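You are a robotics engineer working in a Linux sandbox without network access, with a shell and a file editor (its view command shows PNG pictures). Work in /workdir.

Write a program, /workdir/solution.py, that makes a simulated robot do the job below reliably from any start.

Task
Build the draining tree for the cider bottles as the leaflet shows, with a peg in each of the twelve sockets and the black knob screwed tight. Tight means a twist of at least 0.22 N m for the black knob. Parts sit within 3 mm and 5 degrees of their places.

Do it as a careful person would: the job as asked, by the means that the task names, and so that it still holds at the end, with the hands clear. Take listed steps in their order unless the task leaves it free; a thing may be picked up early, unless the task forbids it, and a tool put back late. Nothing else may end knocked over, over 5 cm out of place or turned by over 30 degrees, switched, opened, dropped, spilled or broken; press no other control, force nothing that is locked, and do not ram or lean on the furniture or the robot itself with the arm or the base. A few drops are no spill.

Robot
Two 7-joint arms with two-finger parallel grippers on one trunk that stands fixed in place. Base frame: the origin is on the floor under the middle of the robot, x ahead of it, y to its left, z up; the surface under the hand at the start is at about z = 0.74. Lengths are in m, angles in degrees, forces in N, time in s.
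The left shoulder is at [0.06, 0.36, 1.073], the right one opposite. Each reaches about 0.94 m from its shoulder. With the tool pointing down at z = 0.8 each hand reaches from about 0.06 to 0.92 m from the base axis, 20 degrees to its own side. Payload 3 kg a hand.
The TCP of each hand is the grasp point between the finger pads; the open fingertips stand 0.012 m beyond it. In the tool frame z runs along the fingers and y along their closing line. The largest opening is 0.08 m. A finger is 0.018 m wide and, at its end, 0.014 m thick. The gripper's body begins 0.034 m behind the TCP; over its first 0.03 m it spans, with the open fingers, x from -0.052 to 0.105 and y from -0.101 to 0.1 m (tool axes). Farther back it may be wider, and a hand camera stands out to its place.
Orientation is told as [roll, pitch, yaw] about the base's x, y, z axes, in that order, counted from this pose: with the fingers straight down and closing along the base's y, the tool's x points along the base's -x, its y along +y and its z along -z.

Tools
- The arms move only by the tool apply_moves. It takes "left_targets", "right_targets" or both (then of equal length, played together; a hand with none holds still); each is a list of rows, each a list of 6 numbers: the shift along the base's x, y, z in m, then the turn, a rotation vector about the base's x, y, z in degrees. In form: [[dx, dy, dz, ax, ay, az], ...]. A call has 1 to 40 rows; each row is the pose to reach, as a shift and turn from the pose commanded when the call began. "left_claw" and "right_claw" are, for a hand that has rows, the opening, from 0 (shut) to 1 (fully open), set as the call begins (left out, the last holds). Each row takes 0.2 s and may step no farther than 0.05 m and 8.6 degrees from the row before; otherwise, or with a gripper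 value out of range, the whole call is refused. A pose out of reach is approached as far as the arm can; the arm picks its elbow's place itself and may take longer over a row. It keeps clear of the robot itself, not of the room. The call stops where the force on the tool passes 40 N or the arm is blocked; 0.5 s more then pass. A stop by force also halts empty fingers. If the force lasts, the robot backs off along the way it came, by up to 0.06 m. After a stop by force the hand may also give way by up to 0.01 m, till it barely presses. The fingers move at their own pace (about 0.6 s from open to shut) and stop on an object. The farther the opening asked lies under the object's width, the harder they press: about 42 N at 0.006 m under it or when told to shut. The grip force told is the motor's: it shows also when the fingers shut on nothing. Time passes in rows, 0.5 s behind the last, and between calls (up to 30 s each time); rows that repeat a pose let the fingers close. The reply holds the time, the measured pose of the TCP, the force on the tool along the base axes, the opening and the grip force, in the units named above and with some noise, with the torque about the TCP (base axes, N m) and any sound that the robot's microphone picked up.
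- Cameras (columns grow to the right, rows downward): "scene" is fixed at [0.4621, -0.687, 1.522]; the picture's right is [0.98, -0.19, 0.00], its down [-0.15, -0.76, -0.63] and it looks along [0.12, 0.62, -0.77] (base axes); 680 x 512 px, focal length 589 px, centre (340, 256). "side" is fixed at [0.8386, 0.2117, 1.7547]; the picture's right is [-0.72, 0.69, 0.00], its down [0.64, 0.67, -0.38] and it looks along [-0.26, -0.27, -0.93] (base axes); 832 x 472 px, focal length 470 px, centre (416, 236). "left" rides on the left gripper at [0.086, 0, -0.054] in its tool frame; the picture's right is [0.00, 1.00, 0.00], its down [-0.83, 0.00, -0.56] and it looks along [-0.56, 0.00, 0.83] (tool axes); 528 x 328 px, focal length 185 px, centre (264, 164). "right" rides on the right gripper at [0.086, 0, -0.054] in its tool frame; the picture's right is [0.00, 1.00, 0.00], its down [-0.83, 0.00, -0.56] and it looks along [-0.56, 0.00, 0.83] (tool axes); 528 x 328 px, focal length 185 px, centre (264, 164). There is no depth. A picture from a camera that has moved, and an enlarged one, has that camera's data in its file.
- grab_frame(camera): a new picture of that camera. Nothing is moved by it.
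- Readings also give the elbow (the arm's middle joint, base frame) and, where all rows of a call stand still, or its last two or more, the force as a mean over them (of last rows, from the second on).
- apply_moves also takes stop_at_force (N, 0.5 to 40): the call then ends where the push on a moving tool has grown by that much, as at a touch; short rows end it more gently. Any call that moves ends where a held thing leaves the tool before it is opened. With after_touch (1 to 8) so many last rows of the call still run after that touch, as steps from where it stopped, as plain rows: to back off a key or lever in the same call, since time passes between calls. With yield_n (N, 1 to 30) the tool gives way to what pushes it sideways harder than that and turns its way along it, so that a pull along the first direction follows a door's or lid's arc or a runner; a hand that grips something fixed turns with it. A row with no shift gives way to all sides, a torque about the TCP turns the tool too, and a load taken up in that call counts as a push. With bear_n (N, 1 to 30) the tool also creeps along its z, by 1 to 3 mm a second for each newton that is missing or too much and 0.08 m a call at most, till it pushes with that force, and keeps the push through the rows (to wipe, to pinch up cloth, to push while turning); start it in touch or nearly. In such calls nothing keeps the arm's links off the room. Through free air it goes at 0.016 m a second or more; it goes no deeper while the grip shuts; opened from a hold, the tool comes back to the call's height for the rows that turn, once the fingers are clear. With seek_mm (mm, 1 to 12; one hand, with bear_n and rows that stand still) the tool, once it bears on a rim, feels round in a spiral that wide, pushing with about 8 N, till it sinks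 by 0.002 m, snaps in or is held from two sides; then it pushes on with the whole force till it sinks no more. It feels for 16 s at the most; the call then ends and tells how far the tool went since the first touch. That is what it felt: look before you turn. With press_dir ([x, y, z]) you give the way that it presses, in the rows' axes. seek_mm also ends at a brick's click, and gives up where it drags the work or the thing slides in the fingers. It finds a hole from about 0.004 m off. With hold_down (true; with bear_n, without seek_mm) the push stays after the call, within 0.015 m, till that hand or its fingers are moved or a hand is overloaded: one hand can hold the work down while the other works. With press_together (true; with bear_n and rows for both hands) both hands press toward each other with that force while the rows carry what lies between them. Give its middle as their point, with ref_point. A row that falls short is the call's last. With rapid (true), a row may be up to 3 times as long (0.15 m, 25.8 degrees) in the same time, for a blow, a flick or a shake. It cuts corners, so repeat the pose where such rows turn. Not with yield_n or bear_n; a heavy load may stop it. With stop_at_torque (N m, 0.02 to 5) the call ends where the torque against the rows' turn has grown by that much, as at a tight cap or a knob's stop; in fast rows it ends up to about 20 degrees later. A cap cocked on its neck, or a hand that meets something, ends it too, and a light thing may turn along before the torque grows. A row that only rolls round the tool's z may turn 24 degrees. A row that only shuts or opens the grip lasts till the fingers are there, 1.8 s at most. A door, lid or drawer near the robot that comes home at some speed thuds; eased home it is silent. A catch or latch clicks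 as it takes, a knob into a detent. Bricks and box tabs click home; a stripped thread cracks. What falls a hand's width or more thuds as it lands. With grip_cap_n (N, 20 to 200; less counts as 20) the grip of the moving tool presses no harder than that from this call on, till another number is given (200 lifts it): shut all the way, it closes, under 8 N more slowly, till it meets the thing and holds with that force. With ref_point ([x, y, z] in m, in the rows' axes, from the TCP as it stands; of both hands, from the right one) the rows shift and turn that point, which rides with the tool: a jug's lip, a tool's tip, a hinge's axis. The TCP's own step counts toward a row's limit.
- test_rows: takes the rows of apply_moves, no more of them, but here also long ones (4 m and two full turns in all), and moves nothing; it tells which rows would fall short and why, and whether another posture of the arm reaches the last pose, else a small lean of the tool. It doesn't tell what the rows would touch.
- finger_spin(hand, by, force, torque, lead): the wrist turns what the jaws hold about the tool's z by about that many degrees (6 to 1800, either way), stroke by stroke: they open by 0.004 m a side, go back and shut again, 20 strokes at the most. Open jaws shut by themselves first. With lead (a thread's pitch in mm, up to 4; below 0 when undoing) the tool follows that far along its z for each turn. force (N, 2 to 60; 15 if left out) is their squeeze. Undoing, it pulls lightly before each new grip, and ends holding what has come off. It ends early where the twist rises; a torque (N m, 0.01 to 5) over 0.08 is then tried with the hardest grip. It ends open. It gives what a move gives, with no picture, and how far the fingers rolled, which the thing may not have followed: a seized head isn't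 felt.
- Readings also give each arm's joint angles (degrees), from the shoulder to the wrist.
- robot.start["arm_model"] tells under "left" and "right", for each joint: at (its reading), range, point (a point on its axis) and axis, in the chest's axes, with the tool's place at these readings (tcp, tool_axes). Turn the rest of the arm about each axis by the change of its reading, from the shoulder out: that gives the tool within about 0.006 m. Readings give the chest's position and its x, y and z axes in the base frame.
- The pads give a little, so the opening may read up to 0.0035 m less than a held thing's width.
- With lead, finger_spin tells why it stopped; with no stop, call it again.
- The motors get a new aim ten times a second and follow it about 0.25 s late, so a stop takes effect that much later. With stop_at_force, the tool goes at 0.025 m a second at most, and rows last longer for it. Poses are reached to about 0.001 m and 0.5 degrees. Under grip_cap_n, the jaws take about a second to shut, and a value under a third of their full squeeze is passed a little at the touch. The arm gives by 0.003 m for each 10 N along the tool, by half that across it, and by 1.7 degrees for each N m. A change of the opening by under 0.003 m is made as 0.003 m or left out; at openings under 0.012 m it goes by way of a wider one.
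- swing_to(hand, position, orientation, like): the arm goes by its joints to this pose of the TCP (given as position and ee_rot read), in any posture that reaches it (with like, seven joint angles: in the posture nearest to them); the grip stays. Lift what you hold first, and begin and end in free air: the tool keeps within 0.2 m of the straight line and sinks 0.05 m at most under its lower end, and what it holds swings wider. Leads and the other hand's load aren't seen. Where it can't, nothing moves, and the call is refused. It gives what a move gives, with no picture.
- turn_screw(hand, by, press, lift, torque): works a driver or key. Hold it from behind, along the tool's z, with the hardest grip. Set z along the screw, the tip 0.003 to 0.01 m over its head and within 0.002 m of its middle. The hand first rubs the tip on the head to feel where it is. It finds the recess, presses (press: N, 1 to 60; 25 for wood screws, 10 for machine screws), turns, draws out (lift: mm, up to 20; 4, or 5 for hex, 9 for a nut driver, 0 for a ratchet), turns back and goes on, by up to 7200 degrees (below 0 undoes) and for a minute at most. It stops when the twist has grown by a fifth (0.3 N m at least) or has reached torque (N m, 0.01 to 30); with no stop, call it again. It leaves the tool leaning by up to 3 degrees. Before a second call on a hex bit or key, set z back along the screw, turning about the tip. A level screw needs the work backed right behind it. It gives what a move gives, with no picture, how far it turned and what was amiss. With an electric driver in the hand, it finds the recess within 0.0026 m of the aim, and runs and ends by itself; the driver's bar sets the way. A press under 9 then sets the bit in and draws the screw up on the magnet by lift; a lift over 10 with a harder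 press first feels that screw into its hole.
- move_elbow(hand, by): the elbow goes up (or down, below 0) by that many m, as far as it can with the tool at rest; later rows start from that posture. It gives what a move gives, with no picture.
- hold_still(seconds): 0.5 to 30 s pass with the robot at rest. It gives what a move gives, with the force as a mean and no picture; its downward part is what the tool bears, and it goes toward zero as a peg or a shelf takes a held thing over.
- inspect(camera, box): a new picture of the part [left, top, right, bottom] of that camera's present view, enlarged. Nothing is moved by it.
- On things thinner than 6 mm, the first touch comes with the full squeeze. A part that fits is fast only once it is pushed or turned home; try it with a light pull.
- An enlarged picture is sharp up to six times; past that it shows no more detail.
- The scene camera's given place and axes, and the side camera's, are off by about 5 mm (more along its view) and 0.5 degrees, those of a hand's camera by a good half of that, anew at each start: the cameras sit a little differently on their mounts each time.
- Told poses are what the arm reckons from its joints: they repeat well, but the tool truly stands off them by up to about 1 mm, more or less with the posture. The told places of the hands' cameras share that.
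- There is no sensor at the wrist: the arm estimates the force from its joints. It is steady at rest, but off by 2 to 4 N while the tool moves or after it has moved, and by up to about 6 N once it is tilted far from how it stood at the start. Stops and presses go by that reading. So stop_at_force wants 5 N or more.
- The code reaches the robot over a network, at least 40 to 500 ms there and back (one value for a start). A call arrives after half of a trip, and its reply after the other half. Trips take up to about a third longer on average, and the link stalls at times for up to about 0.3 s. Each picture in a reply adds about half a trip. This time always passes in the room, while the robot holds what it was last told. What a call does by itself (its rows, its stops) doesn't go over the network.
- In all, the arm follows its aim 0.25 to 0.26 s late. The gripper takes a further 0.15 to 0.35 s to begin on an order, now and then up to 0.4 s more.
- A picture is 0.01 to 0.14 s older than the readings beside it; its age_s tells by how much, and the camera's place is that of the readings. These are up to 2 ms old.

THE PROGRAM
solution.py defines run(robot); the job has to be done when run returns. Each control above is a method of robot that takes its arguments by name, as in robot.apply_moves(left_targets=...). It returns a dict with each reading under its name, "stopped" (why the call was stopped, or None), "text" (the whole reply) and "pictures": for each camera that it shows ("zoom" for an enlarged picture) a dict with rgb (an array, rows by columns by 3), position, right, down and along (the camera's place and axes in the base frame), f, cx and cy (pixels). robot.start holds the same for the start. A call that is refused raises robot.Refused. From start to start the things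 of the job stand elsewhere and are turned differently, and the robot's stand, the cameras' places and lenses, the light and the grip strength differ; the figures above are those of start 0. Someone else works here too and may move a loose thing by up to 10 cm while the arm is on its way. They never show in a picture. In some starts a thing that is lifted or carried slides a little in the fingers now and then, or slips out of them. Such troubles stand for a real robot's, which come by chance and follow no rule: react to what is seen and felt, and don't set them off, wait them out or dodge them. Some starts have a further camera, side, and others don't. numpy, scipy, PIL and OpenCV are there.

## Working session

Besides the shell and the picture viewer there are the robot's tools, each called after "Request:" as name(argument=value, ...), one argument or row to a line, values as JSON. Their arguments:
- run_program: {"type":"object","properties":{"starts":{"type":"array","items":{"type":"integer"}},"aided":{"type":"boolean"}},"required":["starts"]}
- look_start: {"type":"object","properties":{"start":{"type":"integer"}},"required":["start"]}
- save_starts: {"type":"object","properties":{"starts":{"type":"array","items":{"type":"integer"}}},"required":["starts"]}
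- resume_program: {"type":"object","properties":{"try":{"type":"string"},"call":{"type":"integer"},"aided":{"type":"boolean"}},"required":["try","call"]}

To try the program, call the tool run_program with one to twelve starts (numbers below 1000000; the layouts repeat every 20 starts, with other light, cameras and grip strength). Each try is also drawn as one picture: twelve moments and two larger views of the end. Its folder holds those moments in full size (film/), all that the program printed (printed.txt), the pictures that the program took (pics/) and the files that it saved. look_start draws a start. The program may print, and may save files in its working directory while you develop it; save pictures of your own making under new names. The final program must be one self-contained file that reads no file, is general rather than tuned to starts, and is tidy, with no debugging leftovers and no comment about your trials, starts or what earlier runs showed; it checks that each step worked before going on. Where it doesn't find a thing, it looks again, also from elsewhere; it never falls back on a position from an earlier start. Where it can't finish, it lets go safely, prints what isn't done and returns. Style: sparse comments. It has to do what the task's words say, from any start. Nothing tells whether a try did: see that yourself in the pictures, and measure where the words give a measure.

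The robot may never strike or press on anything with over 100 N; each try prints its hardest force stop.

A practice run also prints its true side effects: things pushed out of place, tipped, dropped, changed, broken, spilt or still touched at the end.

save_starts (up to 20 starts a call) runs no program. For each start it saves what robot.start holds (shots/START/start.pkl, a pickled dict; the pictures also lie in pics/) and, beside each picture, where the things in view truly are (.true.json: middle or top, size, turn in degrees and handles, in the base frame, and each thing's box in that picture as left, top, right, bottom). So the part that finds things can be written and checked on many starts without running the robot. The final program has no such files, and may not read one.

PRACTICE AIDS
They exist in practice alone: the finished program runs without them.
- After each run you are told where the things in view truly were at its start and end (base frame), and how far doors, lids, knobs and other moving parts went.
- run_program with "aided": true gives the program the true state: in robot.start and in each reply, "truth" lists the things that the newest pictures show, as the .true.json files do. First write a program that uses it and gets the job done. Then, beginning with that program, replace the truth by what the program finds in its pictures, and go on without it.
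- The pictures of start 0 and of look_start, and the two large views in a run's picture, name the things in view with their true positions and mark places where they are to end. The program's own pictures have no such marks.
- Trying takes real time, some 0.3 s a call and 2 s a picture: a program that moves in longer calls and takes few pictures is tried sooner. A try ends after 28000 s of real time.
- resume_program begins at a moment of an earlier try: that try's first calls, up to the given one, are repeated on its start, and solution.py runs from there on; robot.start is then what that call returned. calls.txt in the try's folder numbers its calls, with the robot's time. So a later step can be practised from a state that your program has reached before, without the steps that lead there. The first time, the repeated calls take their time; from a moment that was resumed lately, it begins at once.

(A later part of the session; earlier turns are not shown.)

```bash
cd /workdir; cat src/m_hand.py src/n_scene.py src/z_debug.py
```

```text
# ---------------------------------------------------------------- one hand

class Trouble(Exception):
    """A step went otherwise than planned."""


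class Hand:
    def __init__(self, robot, name, reading):
        self.robot, self.name, self.reading = robot, name, reading
        self.chain = Chain(robot.start, name)
        self.side = 1 if name == "left" else -1
        self.lens = robot.start["pictures"][name]
        self.mount, self.gain = MOUNT, 1.0
        self.held, self.hold = None, None
        self.rest = self.posture_for(pose([0.4, 0.36 * self.side, 1.2], DOWNWARD))
        self.parking = self.posture_for(pose([0.27, 0.62 * self.side, 1.16], tool(30 * self.side, 0)))

    @property
    def T(self):
        return read_pose(self.reading, self.name)

    @property
    def q(self):
        return np.array(self.reading[self.name + "_joint angles"], float)

    @property
    def gap(self):
        return self.reading[self.name + "_finger_gap"]

    @property
    def parked(self):
        return np.abs(self.q - self.parking).max() < 20

    def posture_for(self, T):
        q, reached = self.chain.solve(T[None], [[0, 15, 0, 100, 0, 70, 0]], 40, ease=0.3)
        return q[0] if reached[0] else None

    def call(self, control, **arguments):
        reply = getattr(self.robot, control)(**arguments)
        self.reading.update(reply)
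        part = self.held
        if part:
            part.T = self.T @ self.hold
            if self.gap < GRASPS[part.kind].width - 0.006:
                self.release()
                part.lost = True
                raise Trouble(f"the {part.kind} has slipped out of the fingers")
        return reply

    def follow(self, poses, force=None):
        """Leads the tool through the poses; with a force, only till it touches something."""
        T = self.T
        rows = [[*(P[:3, 3] - T[:3, 3]).tolist(), *rotvec(P[:3, :3] @ T[:3, :3].T).tolist()] for P in poses]
        guard = {"stop_at_force": force} if force else {}
        if self.call("apply_moves", **{self.name + "_targets": rows}, **guard)["stopped"] and not force:
            raise Trouble("the hand was stopped on its way")

    def move(self, goal):
        self.follow(straight(self.T, goal, 0.025))

    def slide(self, goal, axis, force=None):
        """Steps onto the line through goal along axis, then goes down that line."""
        height = (self.T[:3, 3] - goal[:3, 3]) @ axis
        onto = pose(axis * height) @ goal
        self.follow(straight(self.T, onto, 0.01) + straight(onto, goal, 0.012), force)

    def open(self, gap):
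        self.call("apply_moves", **{self.name + "_targets": [[0] * 6], self.name + "_claw": min(gap / 0.08, 1)})

    def take(self, part):
        self.open(0)
        if not -0.006 < self.gap - GRASPS[part.kind].width < 0.004:
            self.open(opening(part))
            part.lost = True
            raise Trouble(f"the fingers didn't shut on the {part.kind}")
        hold = inv(self.T) @ part.T
        self.held, self.hold = part, pose([0, -hold[1, 3], 0]) @ hold
        part.base, part.askew = None, True

    def release(self):
        part, self.held = self.held, None
        self.open(GRASPS[part.kind].width + CLEARANCE)

    def swing(self, goal):
        """Goes to a posture along the straight line of the joints."""
        line = joint_line(self.q, goal)
        poses = self.chain.forward(line)[0]
        p = poses[:, :3, 3]
        bulge = norm(p - np.linspace(p[0], p[-1], len(p))).max()
        if bulge > 0.14 or p[:, 2].min() < min(p[0, 2], p[-1, 2]) - 0.035:
            self.swing(line[len(line) // 2])
            return self.swing(goal)
        angles = Rotation.from_matrix(poses[-1, :3, :3] @ DOWNWARD).as_euler("xyz", degrees=True)
        try:
            if self.call("swing_to", hand=self.name, position=p[-1].tolist(),
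                         orientation=angles.tolist(), like=goal.tolist())["stopped"]:
                raise Trouble("the arm was stopped on its way")
        except self.robot.Refused:
            rows = [P for a, b in zip([self.T, *poses[1:]], poses[1:]) for P in straight(a, b, 0.04)]
            for k in range(0, len(rows), 40):
                self.follow(rows[k:k + 40])

    def camera(self):
        return self.T @ self.mount

    def picture(self, points=None, margin=0.01):
        """The whole view, or the part of it round the points."""
        if points is None:
            return self.call("grab_frame", camera=self.name)["pictures"][self.name]
        view = View(self.lens, self.camera())
        pixels = view.project(points)
        border = view.f * margin / norm(points - view.eye).min()
        low, high = pixels.min(0) - border, pixels.max(0) + border
        half = np.minimum(max(((high - low) / view.size).max(), 1 / 6), 1) * view.size / 2
        centre = np.clip((low + high) / 2, half, view.size - half)
        return self.enlarge(centre - half, centre + half)

    def enlarge(self, low, high):
        box = np.round([*low, *high]).astype(int).tolist()
        return self.call("inspect", camera=self.name, box=box)["pictures"]["zoom"]

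    def panorama(self):
        """The whole view at twice the detail, joined from its four quarters."""
        whole = self.picture()
        rgb = cv2.resize(np.asarray(whole["rgb"], np.float32), None, fx=2, fy=2)
        h, w = whole["rgb"].shape[:2]
        for i, j in np.ndindex(2, 2):
            tile = self.enlarge((i * w / 2, j * h / 2), ((i + 1) * w / 2, (j + 1) * h / 2))["rgb"]
            quarter = rgb[j * h:(j + 1) * h, i * w:(i + 1) * w]
            quarter[:] = cv2.resize(tile, (w, h)) * quarter.mean((0, 1)) / tile.mean((0, 1))
        return {"rgb": rgb, **{key: 2 * whole[key] for key in ("f", "cx", "cy")}}


def straight(a, b, step):
    shift, turn = b[:3, 3] - a[:3, 3], rotvec(b[:3, :3] @ a[:3, :3].T)
    n = int(max(norm(shift) / step, norm(turn) / 6)) + 1
    return [pose(a[:3, 3] + shift * k / n, rot(turn * k / n) @ a[:3, :3]) for k in range(1, n + 1)]


# ---------------------------------------------------------------- what is where

COUNTS = {"dish": 1, "block": 2, "hub": 2, "spacer": 1, "washer": 1, "knob": 1}
FOOTPRINT = {"dish": 0.125, "block": 0.055, "hub": 0.04}


class Seat:
    """A place for a part: local is the place's pose on base, rest the part's pose in that place.

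    The part meets the rod or hole at entry above the place and is in when it is within play of it.
    Only turns about its axis by multiples of period are as good, or any if that is 0.
    """

    def __init__(self, base, local, entry, play, period=0, rest=np.eye(4)):
        self.base, self.local, self.entry, self.play, self.period, self.rest = base, local, entry, play, period, rest

    @property
    def T(self):
        return self.base.T @ self.local if self.base else self.local


class Scene:
    def __init__(self):
        self.all, self.stack = [], []
        self.dish = self.rod = self.bounds = None
        self.rod_measured = False

    @property
    def things(self):
        """Those whose place is known."""
        return [t for t in self.all if not t.lost and not (t.base and t.base.lost)]

    @property
    def rod_top(self):
        return apply(self.dish.T, [0, 0, ROD_TOP])

    def add(self, kind):
        """A thing that is still to be found, with all that it carries."""
        thing = Thing(kind, pose([0.55, 0, TABLE]))
        thing.lost = True
        self.all.append(thing)
        if kind == "dish":
            self.dish, self.rod = thing, Thing("rod", thing.T, thing)
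            self.all.append(self.rod)
        elif kind == "block":
            self.all += [Thing("peg", thing.T @ hole, thing) for hole in HOLES]
        return thing

    def carried(self, thing):
        """The thing and all that it carries."""
        return [thing] + [c for t in self.all if t.base is thing for c in self.carried(t)]

    def loose(self, kind):
        tree = self.carried(self.dish)
        return [t for t in self.all if t.kind == kind and t not in tree]

    def shift(self, thing, T):
        motion = T @ inv(thing.T)
        for t in self.carried(thing):
            t.T = motion @ t.T

    def cells(self, margin=0.0):
        low, high = self.bounds
        return ((FLOOR[..., :2] > low + margin) & (FLOOR[..., :2] < high - margin)).all(-1)

    def free_cells(self, ignored):
        cells = self.cells()
        for t in self.things:
            if t.kind in FOOTPRINT and t is not ignored:
                cells &= norm(FLOOR[..., :2] - t.T[:2, 3]) > FOOTPRINT[t.kind]
        return cells

    def empty_holes(self, peg):
        pegs = [t.points for t in self.things if t.kind == "peg" and t is not peg]
        seats = [Seat(t, hole, BLOCK[2] - hole[2, 3], 0.015) for t in self.things if t.kind == "block" for hole in HOLES]
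        return [s for s in seats if all(norm(p[:, :2] - s.T[:2, 3]).min() > 0.013 for p in pegs)]

    def free_spots(self, part):
        cells = FLOOR[self.cells(0.09)]
        taken = np.vstack([t.points for t in self.things if t is not part]) * [1, 1, 0]
        cost = 10 * np.maximum(0.11 - cKDTree(taken).query(cells)[0], 0) + norm(cells - [0.52, 0, 0])
        for _ in range(4):
            spot = cells[cost.argmin()]
            yield pose(spot + (TABLE + 0.003) * UP)
            cost[norm(cells - spot) < 0.13] = np.inf

    def stations(self, part):
        """Seats on which the part can be put down to be taken anew: upright ones, and ones where it lies."""
        spots = list(self.free_spots(part))
        upright_seats = self.empty_holes(part) if part.kind == "peg" else [Seat(None, T, 0.01, 0.03) for T in spots]
        return upright_seats, [Seat(None, T, 0.01, 0.03, rest=lying(part.kind, a)) for T in spots for a in (90, -90)]


# ---------------------------------------------------------------- both arms

class Arms:
    def __init__(self, robot, scene):
        reading = dict(robot.start)
        self.hands, self.scene = [Hand(robot, name, reading) for name in HANDS], scene

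    def other(self, hand):
        return self.hands[hand is self.hands[0]]

    def room(self, hand):
        other = self.other(hand)
        links = link_balls(other.chain.forward(other.q[None])[1])[0]
        grip = apply(other.T, [(0, y, z) for y in (-0.06, 0, 0.06) for z in (-0.05, -0.13)] + [(0.06, 0, -0.06)])
        balls = np.pad(np.vstack([links, grip]), ((0, 0), (0, 1)), constant_values=LINK_RADIUS)
        things = [t for t in self.scene.things if t is not hand.held]
        return Room(things, self.scene.bounds[1][0], balls if other.parked else balls[:0])

    def go(self, hand, posture):
        """Takes the hand to a posture, clear of all things and with the other hand out of the way."""
        other = self.other(hand)
        if not other.parked:
            self.travel(other, other.parking)
        self.travel(hand, posture)

    def travel(self, hand, posture):
        load = None
        if hand.held:
            balls = hand.held.shape.balls[::3]
            load = np.column_stack([apply(hand.hold, balls[:, :3]), balls[:, 3]])
        way = route(hand.chain, self.room(hand), hand.q, posture, hand.gap, load, hand.rest)
        if way is None:
            raise Trouble("there is no free way for the arm")
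        for stop in way:
            hand.swing(stop)


# ---- debugging layer (not part of the final program)
import time as _time, pickle as _pickle, sys as _sys, traceback as _tb
np.set_printoptions(precision=1, suppress=True, linewidth=200)
_LOG = open('log.txt', 'w', buffering=1); _JOB = [None]; _N = [0]; _T0 = _time.time(); _CALLS = [0]; _FITS = []
def _rd(): return _JOB[0].hands[0].reading
def _log(*a): print(f"[{_rd()['time_s']:.0f}|{_CALLS[0]}]" if _JOB[0] else '', *a, file=_LOG)
def _truth(T, shape):
    tr = _rd().get('truth') or []
    if len(shape.edges) or not tr: return ''
    c = apply(T, shape.middle if shape is not SHAPES['dish'] and shape is not SHAPES['rod'] else [0, 0, 0.116])
    t = min(tr, key=lambda t: norm(c - t['centre']))
    return f" truth{(c - t['centre']) * 1000}" + (f" dyaw {wrap(yaw_of(T) - t['yaw'], 60):.1f}" if 'hub' in t['name'] else '') if norm(c - t['centre']) < 0.02 else ''
def _dump(views, shape, T0, T, share, who, sigma=None, frame=None):
    _N[0] += 1; name = next((n for n, s in SHAPES.items() if s is shape), 'pads'); D = inv(T0) @ T
    _log(f"  fit#{_N[0]} {who} {name} share {share:.2f} d{D[:3, 3] * 1000} r{rotvec(D[:3, :3])} at{T[:3, 3] * 1000} L{lean_of(T):.0f}" + _truth(T, shape))
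    if not views: return
    _pickle.dump(([dict(rgb=cv2.imencode('.jpg', np.clip(v.rgb, 0, 255).astype(np.uint8), [1, 97])[1], f=v.f, cx=v.centre[0], cy=v.centre[1], camera=v.camera, blockers=[(getattr(b, 'kind', None) or b.shape.boxes[0][0][1] * 2, b.T) for b in v.blockers]) for v in views], name, [T0], sigma, frame, (), T @ inv(T0), share, who), open(f'fit{_N[0]:03d}.pkl', 'wb'))
    ims = []
    for v in views:
        im = np.clip(v.rgb, 0, 255)[:, :, ::-1].astype(np.uint8).copy()
        for u in v.project(apply(T, v.outline(shape, T)[0])): im[int(u[1]), int(u[0])] = (0, 255, 0)
        cv2.putText(im, f"{_N[0]} {who} {share:.2f}", (3, 14), 0, 0.5, (0, 255, 255), 1); ims.append(cv2.resize(im, (528, 328), interpolation=cv2.INTER_AREA))
    cv2.imwrite(f'fit{_N[0]:03d}.jpg', np.hstack(ims))
_fit = fit
def fit(views, parts, sigma, frame, *a, **k):
    M, share = _fit(views, parts, sigma, frame, *a, **k); f = _sys._getframe(1)
    while f.f_code.co_name.startswith('<'): f = f.f_back
    if f.f_code.co_name == 'best': _FITS.append((share, M @ parts[0][1]))
    elif f.f_code.co_name != 'fit_freely': _dump(views, parts[0][0], parts[0][1], M @ parts[0][1], share, f.f_code.co_name, sigma, frame)
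    return M, share
_ff = fit_freely
def fit_freely(views, shape, poses):
    T, share = _ff(views, shape, poses); _dump(views, shape, poses[len(poses) // 2 if len(poses) == 7 else 0], T, share, _sys._getframe(1).f_code.co_name); return T, share
_sf = search_fallen
def search_fallen(views, kind, allowed, things):
    t = _time.process_time(); found = _sf(views, kind, allowed, things)
    _log(f"  search {kind} {len(views)} cpu {_time.process_time() - t:.1f}", ' '.join(f"{s:.2f}{(apply(T, SHAPES[kind].middle) * 1000).round().astype(int)}L{lean_of(T):.0f}" for s, T in found[:4]))
    if len(views) == 1 and found: _dump(views, SHAPES[kind], found[0][1], found[0][1], found[0][0], 'panorama')
    return found
_mh = Eyes.measure_hold
def _jmh(self, view, hand):
    H = hand.hold; T0 = hand.held.T; _FITS.clear(); r = _mh(self, view, hand); D = hand.hold @ inv(H)
    share = min(_FITS, key=lambda f: np.abs(f[1] - hand.held.T).max())[0]
    _dump([view.without(hand.held)], hand.held.shape, T0, hand.held.T, share, 'measure_hold', None, hand.T)
    if norm(D[:3, 3]) > 0.0025 or norm(rotvec(D[:3, :3])) > 1.5: _log(f"SLID {hand.held.kind} {D[:3, 3] * 1000} {rotvec(D[:3, :3])} n{len(_FITS)}", ' '.join(f'{f[0]:.2f}' for f in _FITS[:9]))
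    return r
Eyes.measure_hold = _jmh
class _Robot:
    def __init__(self, robot): self._r = robot; self.start = robot.start; self.Refused = robot.Refused
    def __getattr__(self, control):
        def call(**k):
            name = k.get('hand') or k.get('camera') or ('left' if 'left_targets' in k else 'right')
            try: r = getattr(self._r, control)(**k); _CALLS[0] += 1
            except self.Refused as e: _log('  REFUSED', control, str(e)[:300], 'q', np.array(_rd()[name + '_joint angles']), 'to', np.array(k.get('like', 0))); raise
            extra = [l[:110] for l in r['text'].split('\n') if l.startswith(('heard', 'fingers rolled', 'strokes'))]
            if r['stopped'] or extra: _log(f"  {name} {control} {(r['stopped'] or '')[:75]} {extra or ''} p{np.array(r[name + '_position']) * 1000} gap {r[name + '_finger_gap']}")
            if control == 'swing_to' and not r['stopped'] and np.abs(np.array(r[name + '_joint angles']) - k['like']).max() > 20: _log('  posture off', np.array(r[name + '_joint angles']), np.array(k['like']))
            if k.get(name + '_claw') == 0: _log(f"  grip gap {r[name + '_finger_gap']}")
            return r
        return call
def _wrap(cls, name, show=lambda a, r: ''):
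    f = getattr(cls, name)
    def g(self, *a, **k):
        t = _time.process_time()
        try: r = f(self, *a, **k)
        except Trouble as e:
            if not hasattr(e, 'told'): _log(f"{name}: TROUBLE {e}"); e.told = 1
            raise
        s = show(a, r)
        if s is not None: _log(f"{name} {s} cpu {_time.process_time() - t:.1f}")
        return r
    setattr(cls, name, g)
_sn = lambda S: (S[0].base.kind if S[0].base else 'table' if lean_of(S[0].rest) < 1 else 'lying') if S else '-'
_wrap(Job, 'plan', lambda a, p: f"{'ASKEW ' * p.part.askew}{p.part.kind} to {_sn(a[1])} {p.hand.name} cost {p.cost:.2f} tilt {180 - lean_of(p.grip):.0f} lean {180 - lean_of(p.T @ p.grip):.0f} h {p.grip[2, 3] * 1000:.0f} at{p.part.T[:3, 3] * 1000} q{p.posture.round()}" if p else f'NONE {a[0][0].kind} to {_sn(a[1])}')
_wrap(Job, 'feed', lambda a, r: f"left {(a[0].T - a[1])[:3, 3] @ a[2] * 1000:.1f} F{a[0].reading[a[0].name + '_ft_force']}")
_wrap(Job, 'bring', lambda a, r: f"last {r[2] * 1000:.0f} q{a[0].q.round()} gap {a[0].gap}")
_wrap(Job, 'pick', lambda a, r: None if r else 'again')
_wrap(Job, 'set_down'); _wrap(Job, 'advance', lambda a, r: None); _wrap(Job, 'install', lambda a, r: None)
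_wrap(Job, 'thread', lambda a, r: a[0] + ' ' + ' '.join(f"{yaw_of(t.T):.1f}" + _truth(t.T, t.shape) for t in _JOB[0].scene.stack if t.kind == 'hub'))
_wrap(Eyes, 'find', lambda a, r: a[0].kind)
_wrap(Eyes, 'recover', lambda a, r: f"{a[0].kind} {'LOST' if a[0].lost else 'found'} L{lean_of(a[0].T):.0f} at{a[0].middle * 1000}" + _truth(a[0].T, a[0].shape))
_wrap(Eyes, 'notice_moves', lambda a, r: 'MOVED' if r else None)
_wrap(Eyes, 'survey', lambda a, r: f"{_JOB[0].scene.bounds} " + ' '.join(f"{t.kind}{t.T[:2, 3] * 1000}" for t in _JOB[0].scene.things if t.kind != 'peg'))
_init = Job.__init__
def _jinit(self, robot): _init(self, robot); _JOB[0] = self
Job.__init__ = _jinit
_plan = Job.plan
def _jplan(self, parts, seats):
    if parts[0].askew and seats and seats[0].base and seats[0].base.kind != 'block':
        A = self.scene.all; _pickle.dump(dict(all=[(t.kind, t.T, A.index(t.base) if t.base else None, t.askew, t.lost) for t in A], part=A.index(parts[0]), bounds=self.scene.bounds, q=[h.q for h in self.hands],
            seat=(A.index(seats[0].base), seats[0].local, seats[0].entry, seats[0].play, seats[0].period)), open(f'plan{_CALLS[0]}.pkl', 'wb'))
    return _plan(self, parts, seats)
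Job.plan = _jplan
_run = run
def run(robot):
    try: _run(_Robot(robot))
    except Exception: _log('CRASH', ' < '.join(f'{f.name}:{f.lineno}' for f in _tb.extract_tb(_sys.exc_info()[2])[::-1] if f.name != 'g'), repr(_sys.exc_info()[1])); print('CRASH')
    finally: _log(f"real {_time.time() - _T0:.0f} cpu {_time.process_time():.0f}")
_route = route
def route(chain, room, start, goal, gap, load, rest):
    t = _time.process_time(); way = _route(chain, room, start, goal, gap, load, rest)
    if way is None or _time.process_time() - t > 3:
        _log(f"  route {None if way is None else len(way)} cpu {_time.process_time() - t:.1f}")
        _pickle.dump((chain.__dict__, room.balls, room.far_edge, start, goal, gap, load, rest), open(f'route{_CALLS[0]}.pkl', 'wb'))
    return way
```

```bash
cd /workdir; cat src/a_math.py src/b_shapes.py src/k_kin.py
```

```text
"""Builds the bottle draining tree: hub, six pegs, spacer, hub, washer, knob, six pegs."""
from collections import namedtuple
from copy import copy
from functools import cached_property

import cv2
import numpy as np
from scipy.ndimage import gaussian_filter1d
from scipy.sparse.csgraph import dijkstra
from scipy.spatial import cKDTree
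from scipy.spatial.transform import Rotation

HANDS = ("left", "right")
UP = np.array([0.0, 0.0, 1.0])
DOWNWARD = np.diag([-1.0, 1.0, -1.0])


# ---------------------------------------------------------------- geometry

def unit(v):
    v = np.asarray(v, float)
    return v / np.maximum(np.linalg.norm(v, axis=-1, keepdims=True), 1e-12)


def norm(v):
    return np.linalg.norm(v, axis=-1)


def rot(vector):
    return Rotation.from_rotvec(np.array(vector, float), degrees=True).as_matrix()


def rotvec(R):
    return Rotation.from_matrix(R).as_rotvec(degrees=True)


def pose(p=(0, 0, 0), R=np.eye(3)):
    T = np.eye(4)
    T[:3, :3], T[:3, 3] = R, p
    return T


def inv(T):
    return pose(-T[:3, :3].T @ T[:3, 3], T[:3, :3].T)


def apply(T, points):
    return np.asarray(points, float) @ T[:3, :3].T + T[:3, 3]


def spin(angle):
    return pose(R=rot([0, 0, angle]))


def rise(height):
    return pose([0, 0, height])


def tool(heading, tilt):
    """Fingers lean by tilt toward heading; a positive tilt lowers the camera's side."""
    return rot([0, 0, heading]) @ rot([0, -tilt, 0]) @ DOWNWARD


def yaw_of(T):
    return np.degrees(np.arctan2(T[1, 0], T[0, 0]))


def lean_of(T):
    return np.degrees(np.arccos(np.clip(T[2, 2], -1, 1)))


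def level(T, z):
    return pose([T[0, 3], T[1, 3], z]) @ spin(yaw_of(T))


def along(direction, distances):
    """Shifts by each of the distances, as poses."""
    return np.array([pose(np.asarray(direction) * d) for d in distances])


def wrap(angle, period):
    return (angle + period / 2) % period - period / 2


# ---------------------------------------------------------------- colours

def ramp(value, low, high):
    return np.clip((value - low) / (high - low), 0, 1)


def excess(rgb, a, b):
    return (rgb[..., a] - rgb[..., b]) / (rgb[..., a] + rgb[..., b] + 10)


def red(rgb):
    return ramp(excess(rgb, 0, 1), 0.16, 0.3)


def yellow(rgb):
    return ramp(excess(rgb, 1, 2) - 1.3 * np.abs(excess(rgb, 0, 1)), 0.06, 0.14)


def blue(rgb):
    return ramp(excess(rgb, 2, 1), 0.075, 0.13)


def black(rgb):
    return ramp(rgb.max(-1), 125, 80) * ramp(np.abs(excess(rgb, 0, 2)), 0.14, 0.07)


def warm(rgb):
    return ramp(excess(rgb, 0, 2), -0.08, 0.02) * ramp(rgb[..., 0], 35, 70)


def enamel(rgb):
    return np.maximum(warm(rgb), ramp(rgb[..., 0], 120, 145))


def wood(rgb):
    return ramp(excess(rgb, 0, 2), 0.07, 0.15) * (1 - red(rgb))


def table_colour(rgb):
    return ramp(excess(rgb, 2, 0), 0.03, 0.08)


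def any_colour(rgb):
    return np.ones(rgb.shape[:-1], np.float32)


# ---------------------------------------------------------------- shapes

class Shape:
    """A union of cylinders (end, end, radius), boxes (low, high) and bare edges (end, end, way inward).

    alike tells how much the shape's colour just outside an edge speaks against that edge,
    rough how far the true edge may lie from the shape's.
    """

    def __init__(self, colour, cylinders=(), boxes=(), edges=(), spacing=0.0015, alike=1.0, rough=0.0005):
        self.colour, self.spacing, self.alike, self.rough = colour, spacing, alike, rough
        self.edges = np.array(edges, float)
        self.cylinders = [(np.array(a, float), np.array(b, float), r) for a, b, r in cylinders]
        self.boxes = [(np.array(a, float), np.array(b, float)) for a, b in boxes]

    @cached_property
    def middle(self):
        return (self.balls[:, :3].min(0) + self.balls[:, :3].max(0)) / 2

    @cached_property
    def radius(self):
        return (norm(self.balls[:, :3] - self.middle) + self.balls[:, 3]).max() + 0.001

    @cached_property
    def balls(self):
        """Rows of (x, y, z, radius) that stand for the shape as an obstacle."""
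        rows = []
        for a, b, r in self.cylinders:
            axis, length = unit(b - a), norm(b - a)
            e1 = unit(np.cross(axis, [0.3, 1, 0]))
            t = np.linspace(0, 2 * np.pi, int(1000 * r) + 2, endpoint=False)[:, None]
            ring = r * (np.cos(t) * e1 + np.sin(t) * np.cross(axis, e1))
            steps = int(length / 0.007) + 2
            if r < 0.01:
                rows += [[*(a + d * axis), r] for d in np.linspace(r, length - r, steps)]
            for centre in np.linspace(a, b, 2 if r < 0.01 else steps):
                rows += [[*p, 0] for p in centre + ring]
        for low, high in self.boxes:
            ticks = [np.linspace(a, b, int((b - a) / (4 * self.spacing)) + 2) for a, b in zip(low, high)]
            rows += [[*p, 0] for p in np.stack(np.meshgrid(*ticks), -1).reshape(-1, 3)]
        return np.array(rows)

    def hits(self, eye, rays):
        """Distance at which each ray enters the shape."""
        first = np.full(len(rays), np.inf)
        for a, b, r in self.cylinders:
            axis, w = unit(b - a), eye - a
            h, rate = w @ axis, rays @ axis + 1e-12
            square, half = np.maximum(1 - rate ** 2, 1e-12), rays @ w - rate * h
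            root = np.sqrt(np.maximum(half ** 2 - square * (w @ w - h * h - r * r), 0))
            caps = np.stack([-h / rate, (norm(b - a) - h) / rate])
            enter = np.maximum((-half - root) / square, caps.min(0))
            leave = np.minimum((-half + root) / square, caps.max(0))
            first = np.where((enter < leave) & (leave > 0), np.minimum(first, enter), first)
        for low, high in self.boxes:
            t = (np.stack([low, high])[:, None] - eye) / (rays + 1e-12)
            enter, leave = t.min(0).max(1), t.max(0).min(1)
            first = np.where((enter < leave) & (leave > 0), np.minimum(first, enter), first)
        return first

    def outline(self, eye):
        """Points of the silhouette seen from eye, and the way outward at each."""
        points, tangents, inner = [], [], []

        def line(a, b, inside):
            n = np.clip(int(norm(b - a) / self.spacing), 1, 24)
            points.append(a + (np.arange(n)[:, None] + 0.5) / n * (b - a))
            tangents.append(np.tile(b - a, (n, 1)))
            inner.append(points[-1] + inside)

        for a, b, r in self.cylinders:
            axis = unit(b - a)
            w = eye - a - (eye - a) @ axis * axis + 1e-9
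            e1 = unit(w)
            e2 = np.cross(axis, e1)
            c = min(r / norm(w), 1)
            for side in (1, -1):
                out = r * (c * e1 + side * np.sqrt(1 - c * c) * e2)
                line(a + out, b + out, -out)
            t = np.linspace(0, 2 * np.pi, int(2 * np.pi * r / self.spacing) + 6, endpoint=False)[:, None]
            for end in (a, b):
                points.append(end + r * (np.cos(t) * e1 + np.sin(t) * e2))
                tangents.append(np.cos(t) * e2 - np.sin(t) * e1)
                inner.append(np.tile(end, (len(t), 1)))
        for low, high in self.boxes:
            for k, i, j in np.ndindex(3, 2, 2):
                a = low + (high - low) * np.roll([0, i, j], k)
                b = low + (high - low) * np.roll([1, i, j], k)
                line(a, b, (low + high - a - b) / 2)
        for edge in self.edges:
            line(*edge)
        points, tangents, inner = map(np.vstack, (points, tangents, inner))
        out = unit(np.cross(tangents, points - eye))
        out *= np.sign(((points - inner) * out).sum(1, keepdims=True))
        keep = np.isinf(self.hits(eye, unit(points + 0.0002 * out - eye)))
        keep &= np.isinf(self.hits(eye, unit(points + 0.001 * out - eye)))
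        return points[keep], out[keep]


def upright(*steps):
    return [((0, 0, low), (0, 0, high), r) for low, high, r in steps]


TABLE = 0.74
BOSS_TOP, SHOULDER, ROD_TOP = 0.030, 0.2125, 0.232
DISH_FLOOR, BLOCK = 0.0078, np.array([0.07, 0.044, 0.03])
PEG_LENGTH, SOCKET_DEPTH = 0.11, 0.030
HEIGHTS = {"hub": 0.066, "spacer": 0.045, "washer": 0.010, "knob": 0.034}
LEAFLET_LEAN = pose(R=rot([0, 28.5, 0]))
SOCKETS = [spin(60 * k) @ pose([0.0363, 0, 0.0342], rot([0, 35, 0])) for k in range(6)]
HOLES = [pose([x, y, 0.004]) for x in (-0.048, 0, 0.048) for y in (-0.024, 0.024)]

SHAPES = {
    "hub": Shape(red, upright((0, 0.066, 0.0129), (0, 0.005, 0.025))
                 + [(apply(S, [0, 0, -0.034]), S[:3, 3], 0.0083) for S in SOCKETS]),
    "spacer": Shape(blue, upright((0, 0.045, 0.013))),
    "washer": Shape(yellow, upright((0, 0.010, 0.017))),
    "knob": Shape(black, upright((0, 0.0192, 0.0119), (0.0192, 0.0318, 0.0194), (0.0318, 0.034, 0.017)), rough=0.0011),
    "peg": Shape(wood, upright((0.0017, 0.1083, 0.005), (0, PEG_LENGTH, 0.0037)), alike=0.6),
    "dish": Shape(enamel, upright((0.021, 0.022, 0.1088)), spacing=0.005),
    "rod": Shape(any_colour, upright((BOSS_TOP, SHOULDER, 0.006), (SHOULDER, 0.2315, 0.004)), alike=0),
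    "block": Shape(wood, boxes=[(BLOCK * [-1, -1, 0], BLOCK)], spacing=0.003),
    "leaflet": Shape(warm, boxes=[((-0.001, -0.21, 0), (0.001, 0.21, 0.3))], spacing=0.005),
}


def mirrored(boxes):
    return boxes + [((a[0], -b[1], a[2]), (b[0], -a[1], b[2])) for a, b in boxes]


PAD_CORNERS = np.array([[8.7, 0, 9.0], [8.7, 9.33, 9.0], [8.7, 9.33, -6.05],
                        [8.7, 8.17, -6.05], [-8.7, 8.17, -6.05], [-8.7, 0, -6.05]]) / 1000


def pads(gap):
    """The straight edges of the black finger pads, as the hand camera sees them."""
    edges = []
    for side in (1, -1):
        c = (PAD_CORNERS + [0, gap / 2, 0]) * [1, side, 1]
        for i, inward in ((0, (0, 0, -1)), (1, (0, -side, 0)), (3, (0, -side, 0)), (4, (1, 0, 0))):
            edges.append((0.88 * c[i] + 0.12 * c[i + 1], 0.12 * c[i] + 0.88 * c[i + 1], inward))
    return Shape(black, edges=edges, spacing=0.0005)


def gripper(gap):
    y = gap / 2
    fingers = [((-0.009, y, -0.006), (0.009, y + 0.014, 0.012)),
               ((-0.0105, y + 0.005, -0.02), (0.0105, y + 0.022, -0.006)),
               ((-0.0105, y, -0.036), (0.0105, y + 0.027, -0.02))]
    body = [((-0.021, -0.102, -0.11), (0.021, 0.102, -0.034)),
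            ((-0.052, -0.015, -0.081), (-0.021, 0.015, -0.044)),
            ((0.021, -0.009, -0.102), (0.078, 0.009, -0.064)),
            ((-0.046, -0.046, -0.26), (0.046, 0.046, -0.105)),
            ((-0.04, -0.1, -0.155), (0.04, 0.1, -0.1))]
    return Shape(any_colour, boxes=mirrored(fingers) + body, spacing=0.05)


Body = namedtuple("Body", "shape T")


class Thing:
    """Something on the table. base is what carries it; askew tells that it doesn't simply stand upright."""

    def __init__(self, kind, T, base=None):
        self.kind, self.shape, self.T, self.base = kind, SHAPES[kind], T, base
        self.askew = self.lost = False
        self.tries = 0

    @property
    def points(self):
        return apply(self.T, self.shape.balls[:, :3])

    @property
    def middle(self):
        return apply(self.T, self.shape.middle)


def floor_under(points, things):
    """Height of the table, the dish or the block under each point."""
    floor = np.full(points.shape[:-1], TABLE)
    for thing in things:
        if thing.kind in ("dish", "block") and not thing.lost:
            local = apply(inv(thing.T), points)[..., :2]
            if thing.kind == "dish":
                floor += np.interp(norm(local), [0.095, 0.104, 0.108, 0.109], [DISH_FLOOR, 0.02, 0.02, 0])
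            else:
                floor += BLOCK[2] * (np.abs(local) < BLOCK[:2]).all(-1)
    return floor


# ---------------------------------------------------------------- arm model

STRAIGHT_ELBOW = 26
LINK_RADIUS = 0.075


class Chain:
    """Kinematics of one arm, for many postures at once (degrees)."""

    def __init__(self, start, name):
        model = start["arm_model"][name]
        chest = pose(start["chest position"], np.array(start["chest axes"]).T)
        self.at = np.array(model["at"])
        self.low, self.high = np.array(model["range"]).T
        self.low[3] = STRAIGHT_ELBOW
        self.points = apply(chest, model["point"])
        self.axes = unit(np.array(model["axis"]) @ chest[:3, :3].T)
        self.cross = np.array([np.cross(np.eye(3), a) for a in self.axes])
        axes = Rotation.from_matrix(np.array(model["tool_axes"]).T).as_matrix()
        self.tcp = chest @ pose(model["tcp"], axes)

    def forward(self, q):
        angle = np.radians(q - self.at)[..., None, None]
        R, t = np.tile(np.eye(3), (len(q), 1, 1)), np.zeros((len(q), 3))
        points, axes = [], []
        for j, K in enumerate(self.cross):
            points.append(R @ self.points[j] + t)
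            axes.append(R @ self.axes[j])
            R = R @ (np.eye(3) + np.sin(angle[:, j]) * K + (1 - np.cos(angle[:, j])) * (K @ K))
            t = points[-1] - R @ self.points[j]
        T = np.tile(np.eye(4), (len(q), 1, 1))
        T[:, :3, :3], T[:, :3, 3] = R, t
        return T @ self.tcp, np.stack(points, 1), np.stack(axes, 1)

    def solve(self, targets, q, rounds=30, ease=0.0):
        """Postures for the targets from the seeds q, and which of them get there."""
        q = np.array(q, float)
        weight = np.array([1, 1, 1, 0.25, 0.25, 0.25])
        for k in range(rounds + 1):
            T, points, axes = self.forward(q)
            turn = Rotation.from_matrix(targets[:, :3, :3] @ T[:, :3, :3].swapaxes(1, 2)).as_rotvec()
            error = np.hstack([targets[:, :3, 3] - T[:, :3, 3], turn]) * weight
            if k == rounds:
                return q, norm(error) < 0.001
            J = np.concatenate([np.cross(axes, T[:, None, :3, 3] - points), axes], 2) * weight
            back = J @ np.linalg.inv(J.swapaxes(1, 2) @ J + 2e-4 * np.eye(6))
            step = np.degrees(back @ error[..., None])[..., 0]
            if ease and k < rounds - 4:
                pull = ease * self.relief(q)
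                step += pull - (back @ (pull[:, None] @ J).swapaxes(1, 2))[..., 0]
            step /= np.maximum(1, np.abs(step).max(1, keepdims=True) / 25)
            q = np.clip(q + step, self.low + 1, self.high - 1)

    def margin(self, q):
        return np.minimum(q - self.low, self.high - q).min(-1)

    def relief(self, q):
        away = np.maximum(0, 30 - (q - self.low)) - np.maximum(0, 30 - (self.high - q))
        return away - q * [0, 0, 0.4, 0, 0.1, 0, 0]


def link_balls(joints):
    """Centres of balls of LINK_RADIUS along the arm, from the elbow to the last joint."""
    t = np.linspace(0, 1, 7)[:, None]
    forearm = joints[:, None, 3] * (1 - t) + joints[:, None, 5] * t
    return np.concatenate([forearm, joints[:, None, 6] * 0.5 + joints[:, None, 5] * 0.5], 1)


def read_pose(reading, name):
    R = Rotation.from_euler("xyz", reading[name + "_ee_rot"], degrees=True).as_matrix()
    return pose(reading[name + "_position"], R @ DOWNWARD)
```

```bash
cd /workdir; cat src/c_vision.py src/d_fallen.py
```

```text
# ---------------------------------------------------------------- pictures

class View:
    """A picture with its camera's pose, and the bodies that may hide things in it."""

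    def __init__(self, picture, camera, gain=1.0, blockers=()):
        self.rgb = np.asarray(picture["rgb"], np.float32) * np.float32(gain)
        self.f, self.centre = picture["f"], np.array([picture["cx"], picture["cy"]])
        self.size = np.array(self.rgb.shape[1::-1])
        self.camera, self.eye, self.blockers = camera, camera[:3, 3], list(blockers)
        self.smooth, self.maps = cv2.GaussianBlur(self.rgb, (0, 0), 0.8), {}

    def project(self, points):
        q = (points - self.eye) @ self.camera[:3, :3]
        return self.centre + self.f * q[..., :2] / np.maximum(q[..., 2:], 1e-4)

    def ray(self, pixels):
        return unit((pixels - self.centre) / self.f @ self.camera[:3, :2].T + self.camera[:3, 2])

    def ground(self, pixels, z):
        rays = self.ray(pixels)
        return self.eye + rays * (z - self.eye[2]) / np.minimum(rays[..., 2:], -1e-3)

    def inside(self, pixels, border=0):
        return ((pixels > border) & (pixels < self.size - border)).all(-1)

    def sees(self, points):
        seen = self.inside(self.project(points), 3)
        rays, distance = unit(points - self.eye), norm(points - self.eye)
        for body in self.blockers:
            eye = apply(inv(body.T), self.eye)
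            local = rays @ body.T[:3, :3]
            near = seen & (norm(np.cross(local, body.shape.middle - eye)) < body.shape.radius)
            if near.any():
                seen[near] = body.shape.hits(eye, local[near]) > distance[near]
        return seen

    def overlooks(self, points):
        """Whether the camera looks down on the points steeply enough to tell their place."""
        return unit(self.eye - points)[..., 2] > 0.45

    def without(self, *things):
        view = copy(self)
        view.blockers = [b for b in self.blockers if not any(b is t for t in things)]
        return view

    def colour_map(self, colour):
        if colour not in self.maps:
            self.maps[colour] = colour(self.smooth).astype(np.float32)
        return self.maps[colour]

    def outline(self, shape, T):
        points, out = shape.outline(apply(inv(T), self.eye))
        seen = self.sees(apply(T, points + 0.001 * out)) & self.sees(apply(T, points - 0.001 * out))
        return points[seen], out[seen]

    def lattice(self):
        return np.stack(np.meshgrid(*[np.arange(2, n, 4.0) for n in self.size]), -1)

    def coverage(self, colour):
        """The colour map, and which of its pixels aren't hidden."""
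        points = self.ground(self.lattice(), TABLE + 0.002)
        seen = self.sees(points.reshape(-1, 3)).reshape(points.shape[:2])
        return self.colour_map(colour), cv2.resize(seen.astype(np.float32), tuple(self.size))


def sample(image, pixels):
    pixels = np.clip(pixels - 0.5, -10, 5000).astype(np.float32)
    return cv2.remap(image, pixels[..., 0], pixels[..., 1], cv2.INTER_LINEAR, borderMode=cv2.BORDER_REPLICATE)


def contrast(a, b):
    """From 0 to 1: how plainly two colours differ."""
    difference = np.square(a - b).sum(-1)
    return difference / (difference + np.square(0.04 * (a + b).sum(-1) / 2 + 5))


def vote(views, shape, T, shifts, band):
    """For each shift of the pose: how well the shape's colour ends in an edge at its outline."""
    total, count = np.zeros(len(shifts)), 0
    for view in views:
        points, out = view.outline(shape, T)
        if len(points):
            every = slice(None, None, 1 + len(points) // 170)
            inner, outer = (view.project(apply(T, (points + b * out)[every]) + shifts[:, None]) for b in (-band, band))
            colour = view.colour_map(shape.colour)
            edge = contrast(sample(view.smooth, inner), sample(view.smooth, outer))
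            total += (sample(colour, inner) * (1 + edge) - shape.alike * sample(colour, outer)).sum(1) / 2
            count += inner.shape[1]
    return total / (count + 10)


def sweep(views, shape, poses, shifts, band=0.002, penalty=0.0):
    """The best of the poses and shifts, and its vote."""
    votes = np.array([vote(views, shape, T, shifts, band) for T in poses]) - penalty
    i, j = np.unravel_index(votes.argmax(), votes.shape)
    return pose(shifts[j]) @ poses[i], votes[i, j]


def grid(reach, step, a=(1, 0, 0), b=(0, 1, 0)):
    t = np.arange(-round(reach / step), round(reach / step) + 1) * step
    return (t[:, None, None] * np.array(a) + t[None, :, None] * np.array(b)).reshape(-1, 3)


def find_edges(view, shape, pixels, normals, reach):
    """How far along each normal the shape's edge lies, and whether there is one."""
    step, pad = 0.5, 8
    t = np.arange(-int(reach / step) - pad, int(reach / step) + pad + 1) * step
    lines = pixels[:, None] + t[:, None] * normals[:, None]
    across = normals[:, None, ::-1] * [1, -1]
    profile = sum(sample(view.rgb, lines + k * across) for k in (-1.2, 0, 1.2)) / 3
    slope = norm(gaussian_filter1d(profile, 1.0 / step, axis=1, order=1)) / step
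    colour = shape.colour(gaussian_filter1d(profile, 0.7 / step, axis=1))
    score = np.sqrt(slope) * (0.3 + 0.7 * np.maximum(np.roll(colour, 5, 1) - shape.alike * np.roll(colour, -5, 1), 0))
    score *= (slope >= np.roll(slope, 1, 1)) & (slope > np.roll(slope, -1, 1)) & (slope > 1.5)
    score *= 1 - 0.5 * (t / t[-1]) ** 2
    i, j = np.arange(len(pixels)), score[:, pad:-pad].argmax(1) + pad
    a, b, c = slope[i, j - 1], slope[i, j], slope[i, j + 1]
    return t[j] + step * 0.5 * (a - c) / np.minimum(a - 2 * b + c, -1e-6), score[i, j] > 0.5


def fit(views, parts, sigma, frame, reaches=(0.003, 0.002, 0.001, 0.0006)):
    """Moves the (shape, pose) parts as one, about frame, till their outlines lie on the edges.

    sigma tells how far they may shift (m) and turn (degrees). Returns the motion and the
    share of the visible outline that lies on an edge.
    """
    def motion(z):
        return frame @ pose(z[:3] * sigma[:3], rot(z[3:] * sigma[3:])) @ inv(frame)

    sigma, z = np.array(sigma, float), np.zeros(6)
    for reach in reaches:
        M, nudged = motion(z), [motion(z + 1e-3 * e) for e in np.eye(6)]
        gaps, slopes, slack, wanted = [], [], [], 0
        for view in views:
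            for shape, T in parts:
                points, out = view.outline(shape, M @ T)
                if len(points) == 0:
                    continue
                pixels = view.project(apply(M @ T, points))
                normals = unit(view.project(apply(M @ T, points + 1e-4 * out)) - pixels)
                scale = view.f / np.median(norm(apply(M @ T, points) - view.eye))
                offset, found = find_edges(view, shape, pixels, normals, max(2.0, reach * scale))
                moved = np.stack([view.project(apply(N @ T, points)) - pixels for N in nudged], 2)
                slopes.append((moved * normals[..., None]).sum(1)[found] / 1e-3)
                gaps.append(offset[found])
                slack.append(np.full(found.sum(), max(1.0, shape.rough * scale)))
                wanted += len(points)
        if sum(map(len, gaps)) < 8:
            return M, 0.0
        gaps, J, slack = np.concatenate(gaps), np.vstack(slopes), np.concatenate(slack)
        step = np.zeros(6)
        for _ in range(8):
            error = J @ step - gaps
            spread = max(0.4, 1.48 * np.median(np.abs(error)))
            weight = 1 / (1 + (error / (1.5 * spread)) ** 2) ** 2 / (8 * spread ** 2)
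            step = np.linalg.solve(J.T @ (weight[:, None] * J) + np.eye(6), J.T @ (weight * gaps) - z)
        z = z + step
    return motion(z), (np.abs(J @ step - gaps) < slack).sum() / max(wanted, 30)


MOUNT = pose([0.086, 0, -0.054], rot([0, -34.2, 0]) @ rot([0, 0, 90]))


def mount_from_pads(picture, gap, gain):
    """The hand camera's pose in the tool frame, and how well the finger pads bear it out."""
    view = View(picture, MOUNT, gain)
    flat = grid(0.01, 0.001, MOUNT[:3, 0], MOUNT[:3, 1])
    shifts = np.vstack([flat + d * MOUNT[:3, 2] for d in np.arange(-0.012, 0.0121, 0.0015)])
    T, _ = sweep([view], pads(gap), [np.eye(4)], shifts, 0.001)
    M, share = fit([view], [(pads(gap), T)], [0.003] * 3 + [0.2] * 3, MOUNT, (0.0015, 0.001, 0.0006, 0.0005))
    return inv(M @ T) @ MOUNT, share


# ---------------------------------------------------------------- searching the table

CELL = 0.004
FLOOR = np.stack(np.meshgrid(np.arange(0.15, 1.2, CELL), np.arange(-0.8, 0.85, CELL), [0.0], indexing="ij"), -1)[:, :, 0]
TABLE_COLOUR = np.array([85.0, 105.0, 118.0])
TABLE_SIZE = np.array([0.7, 1.25])

# height and radius of the patch of colour, yaws to try, width of the band across the outline
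Looks = namedtuple("Looks", "height radius yaws band")
LOOKS = {
    "dish": Looks(0.02, 0.105, [0], 0.006),
    "block": Looks(0.03, 0.05, range(0, 180, 6), 0.004),
    "hub": Looks(0.03, 0.03, range(0, 60, 10), 0.003),
    "spacer": Looks(0.025, 0.014, [0], 0.003),
    "washer": Looks(0.008, 0.016, [0], 0.003),
    "knob": Looks(0.025, 0.019, [0], 0.003),
}


def white_balance(view):
    points = grid(0.2, 0.02, (1, 0, 0), (0, 2, 0)) + [0.65, 0, TABLE]
    rgb = sample(view.rgb, view.project(points[view.sees(points)])[None])[0]
    cool = excess(rgb, 2, 0)
    return TABLE_COLOUR / np.median(rgb[cool >= np.median(cool)], 0)


def plan_view(views, colour, height):
    """The colour's strength over the table's cells, as far as the views show them."""
    total, weight = 0, 1e-3
    for view in views:
        pixels = view.project(FLOOR + (TABLE + height) * UP)
        strength, seen = (sample(m, pixels) for m in view.coverage(colour))
        seen *= view.inside(pixels)
        total, weight = total + strength * seen, weight + seen
    return total / weight


def table_bounds(views):
    top = plan_view(views, table_colour, 0) > 0.5
    rows, columns = (np.flatnonzero(n > 0.08 * n.max()) for n in (top.sum(1), top.sum(0)))
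    low, high = FLOOR[rows[0], columns[0], :2], FLOOR[rows[-1], columns[-1], :2]
    return low, np.maximum(high, low + TABLE_SIZE)


def patches(views, colour, height, radius, allowed, count):
    """Centres of the strongest patches of that colour and size."""
    strength = plan_view(views, colour, height).astype(np.float32)
    sigma = 0.6 * radius / CELL
    peaks = cv2.GaussianBlur(strength, (0, 0), sigma) - cv2.GaussianBlur(strength, (0, 0), 1.7 * sigma)
    peaks *= allowed
    for _ in range(count):
        best = np.unravel_index(peaks.argmax(), peaks.shape)
        if peaks[best] < 0.03:
            return
        yield FLOOR[best] + TABLE * UP
        peaks *= norm(FLOOR - FLOOR[best]) > 1.2 * radius


def search(views, kind, allowed, count=5):
    """Places where a thing of that kind may stand, as (vote, pose), the likeliest first."""
    shape, looks, found = SHAPES[kind], LOOKS[kind], []
    for centre in patches(views, shape.colour, looks.height, looks.radius, allowed, count):
        shifts = grid(0.012 + looks.radius / 3, looks.band * 0.7)
        T, score = sweep(views, shape, [pose(centre) @ spin(a) for a in looks.yaws], shifts, looks.band)
        found.append((score, T))
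    return sorted(found, key=lambda f: -f[0])


def search_leaflet(views, far_edge):
    found, shape = [], SHAPES["leaflet"]
    for x in far_edge - np.array([0.18, 0.3, 0.42]):
        for y in np.arange(-0.36, 0.4, 0.12):
            poses = [pose([x, y, TABLE]) @ spin(a) @ LEAFLET_LEAN for a in range(-20, 21, 5)]
            found.append(sweep(views, shape, poses, grid(0.06, 0.012), 0.012))
    T = max(found, key=lambda f: f[1])[0]
    return sweep(views, shape, [T @ inv(LEAFLET_LEAN) @ spin(a) @ LEAFLET_LEAN for a in range(-4, 5)],
                 grid(0.024, 0.004), 0.004)


# ---------------------------------------------------------------- searching for fallen parts

RESTING_LEANS = {"hub": (0, 25, 66, 125, 180), "spacer": (0, 90), "washer": (0, 25, 90), "knob": (0, 70, 90, 180)}
LOOSELY = [0.003, 0.003, 0.003, 6, 6, 6]
NARROWLY = [0.0007, 0.0007, 0.0007, 0.5, 0.5, 0.5]


def lying(kind, lean, roll=0):
    """The pose of a part that leans by that much, with its middle over the origin and its lowest point at zero."""
    shape = SHAPES[kind]
    T = pose(R=rot([0, lean, 0])) @ spin(roll) @ pose(-shape.middle)
    return rise(-(apply(T, shape.balls[:, :3])[:, 2] - shape.balls[:, 3]).min()) @ T


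def floors(things):
    return [t for t in things if t.kind in ("dish", "block")]


def open_ground(view, things):
    """Which pixels show the table, the dish or the top of a block, with a margin."""
    pixels = view.lattice()
    points = view.ground(pixels, TABLE + BLOCK[2] + 0.001)
    low = floor_under(points, things) < TABLE + BLOCK[2]
    points[low] = view.ground(pixels[low], TABLE + 0.002)
    seen = view.without(*[t for t in things if t.kind == "dish"]).sees(points.reshape(-1, 3)).reshape(low.shape)
    margin = int(0.0055 * view.f / (view.eye[2] - TABLE)) + 1
    return cv2.erode(cv2.resize(seen.astype(np.float32), tuple(view.size)), np.ones((2 * margin + 1,) * 2))


def bar_vote(view, shown, centres, axes):
    """For each centre and axis: how much the picture there looks like a wooden bar of a peg's size."""
    points = centres[:, None] + np.arange(-0.07, 0.071, 0.01)[:, None] * axes[:, None]
    across = unit(np.cross(axes, centres - view.eye))[:, None]
    a, b, c, d = (sample(view.smooth, view.project(points + s * across)) for s in (-0.0075, -0.0025, 0.0025, 0.0075))
    pixels = view.project(points)
    seen = sample(shown, pixels) * view.inside(pixels)
    bar = seen * wood((b + c) / 2) * np.minimum(contrast(a, b), contrast(c, d)) + 0.25 * (1 - seen)
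    return bar @ np.pad(np.ones(11), 2, constant_values=-0.7) / 11


def bars(view, shown, allowed, count):
    """The ends of the plainest wooden bars over the allowed cells, as pixels."""
    cells = FLOOR + (TABLE + 0.012) * UP
    pixels = view.project(cells)
    cells = cells[allowed & (sample(view.colour_map(wood) * shown, pixels) > 0.5) & view.inside(pixels)][:30000]
    if len(cells) == 0:
        return
    axes = np.array([spin(a)[:3, 0] for a in range(0, 180, 5)])
    votes = np.array([bar_vote(view, shown, cells, np.tile(axis, (len(cells), 1))) for axis in axes])
    for _ in range(count):
        i, j = np.unravel_index(votes.argmax(), votes.shape)
        yield view.project(cells[j] + np.outer([-0.05, 0.05], axes[i]))
        offset = cells - cells[j]
        votes[np.ix_(np.abs(axes @ axes[i]) > 0.9, (norm(offset) < 0.06) & (norm(np.cross(offset, axes[i])) < 0.01))] = 0


def fallen_pegs(views, allowed, things):
    """Poses that a fallen peg may have, as (vote, pose). Each bar in the last view is tried at many heights."""
    shown = [open_ground(view, things) for view in views]
    heights = TABLE + np.arange(0.005, 0.06, 0.003)
    for ends in bars(views[-1], shown[-1], allowed, 12):
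        a, b = (views[-1].ground(end, heights[:, None]) for end in ends)
        axes = unit(b[None] - a[:, None]).reshape(-1, 3)
        centres = ((a[:, None] + b[None]).reshape(-1, 1, 3) / 2
                   + np.arange(-0.03, 0.031, 0.005)[:, None] * axes[:, None]).reshape(-1, 3)
        axes = np.repeat(axes, 13, 0)
        points = centres[:, None] + np.linspace(-0.05, 0.05, 21)[:, None] * axes[:, None]
        air = points[..., 2] - floor_under(points, things) - 0.005
        votes = np.mean([bar_vote(view, s, centres, axes) for view, s in zip(views, shown)], 0)
        votes -= 30 * np.maximum(-air.min(1) - 0.002, 0) + 4 * np.maximum(air[:, :11].min(1), air[:, 10:].min(1)).clip(0)
        k = votes.argmax()
        level_axis = unit(np.cross(UP, axes[k]))
        R = np.column_stack([np.cross(level_axis, axes[k]), level_axis, axes[k]])
        yield votes[k], pose(centres[k], R) @ rise(-PEG_LENGTH / 2)


def fallen_parts(views, kind, allowed, things):
    """Poses that a fallen part may have, as (vote, pose): the best for each way of lying."""
    shape, looks = SHAPES[kind], LOOKS[kind]
    views = [view.without(*floors(things)) for view in views]
    for centre in patches(views, shape.colour, looks.height, looks.radius, allowed, 4):
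        shifts = grid(0.012 + looks.radius / 3, 0.003)
        shifts[:, 2] = floor_under(centre + shifts, things) - TABLE
        for lean in RESTING_LEANS[kind]:
            headings = range(0, 360, 20) if lean % 180 else looks.yaws
            poses = [pose(centre) @ spin(a) @ lying(kind, lean, 30) for a in headings]
            T, score = sweep(views, shape, poses, shifts, looks.band)
            yield score, T


def search_fallen(views, kind, allowed, things):
    found = fallen_pegs(views, allowed, things) if kind == "peg" else fallen_parts(views, kind, allowed, things)
    return sorted(found, key=lambda f: -f[0])


def fit_freely(views, shape, poses):
    """Fits from each of the poses in all six ways. Returns the best pose and how well the views bear it out."""
    results = []
    for T in poses:
        T = fit(views, [(shape, T)], LOOSELY, pose(apply(T, shape.middle)))[0] @ T
        shares = [fit([view], [(shape, T)], NARROWLY, pose(apply(T, shape.middle)), (0.0015, 0.0006))[1] for view in views]
        results.append((T, np.mean(shares)))
    return max(results, key=lambda r: r[1])


def rest_on_floor(shape, T, things):
    """Takes up small errors of a fitted pose: the part neither floats nor sinks in, and lies flat if it nearly does."""
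    middle, axis = apply(T, shape.middle), T[:3, 2]
    for flat in (unit(axis * [1, 1, 0]), np.sign(axis[2]) * UP):
        if flat @ axis > np.cos(np.radians(3 if shape is SHAPES["peg"] else 7)):
            T = pose(middle, rot(np.degrees(np.cross(axis, flat))) @ T[:3, :3]) @ pose(-shape.middle)
    points = apply(T, shape.balls[:, :3])
    air = (points[:, 2] - shape.balls[:, 3] - floor_under(points, things)).min()
    return rise(-air) @ T if abs(air) < 0.004 else T
```

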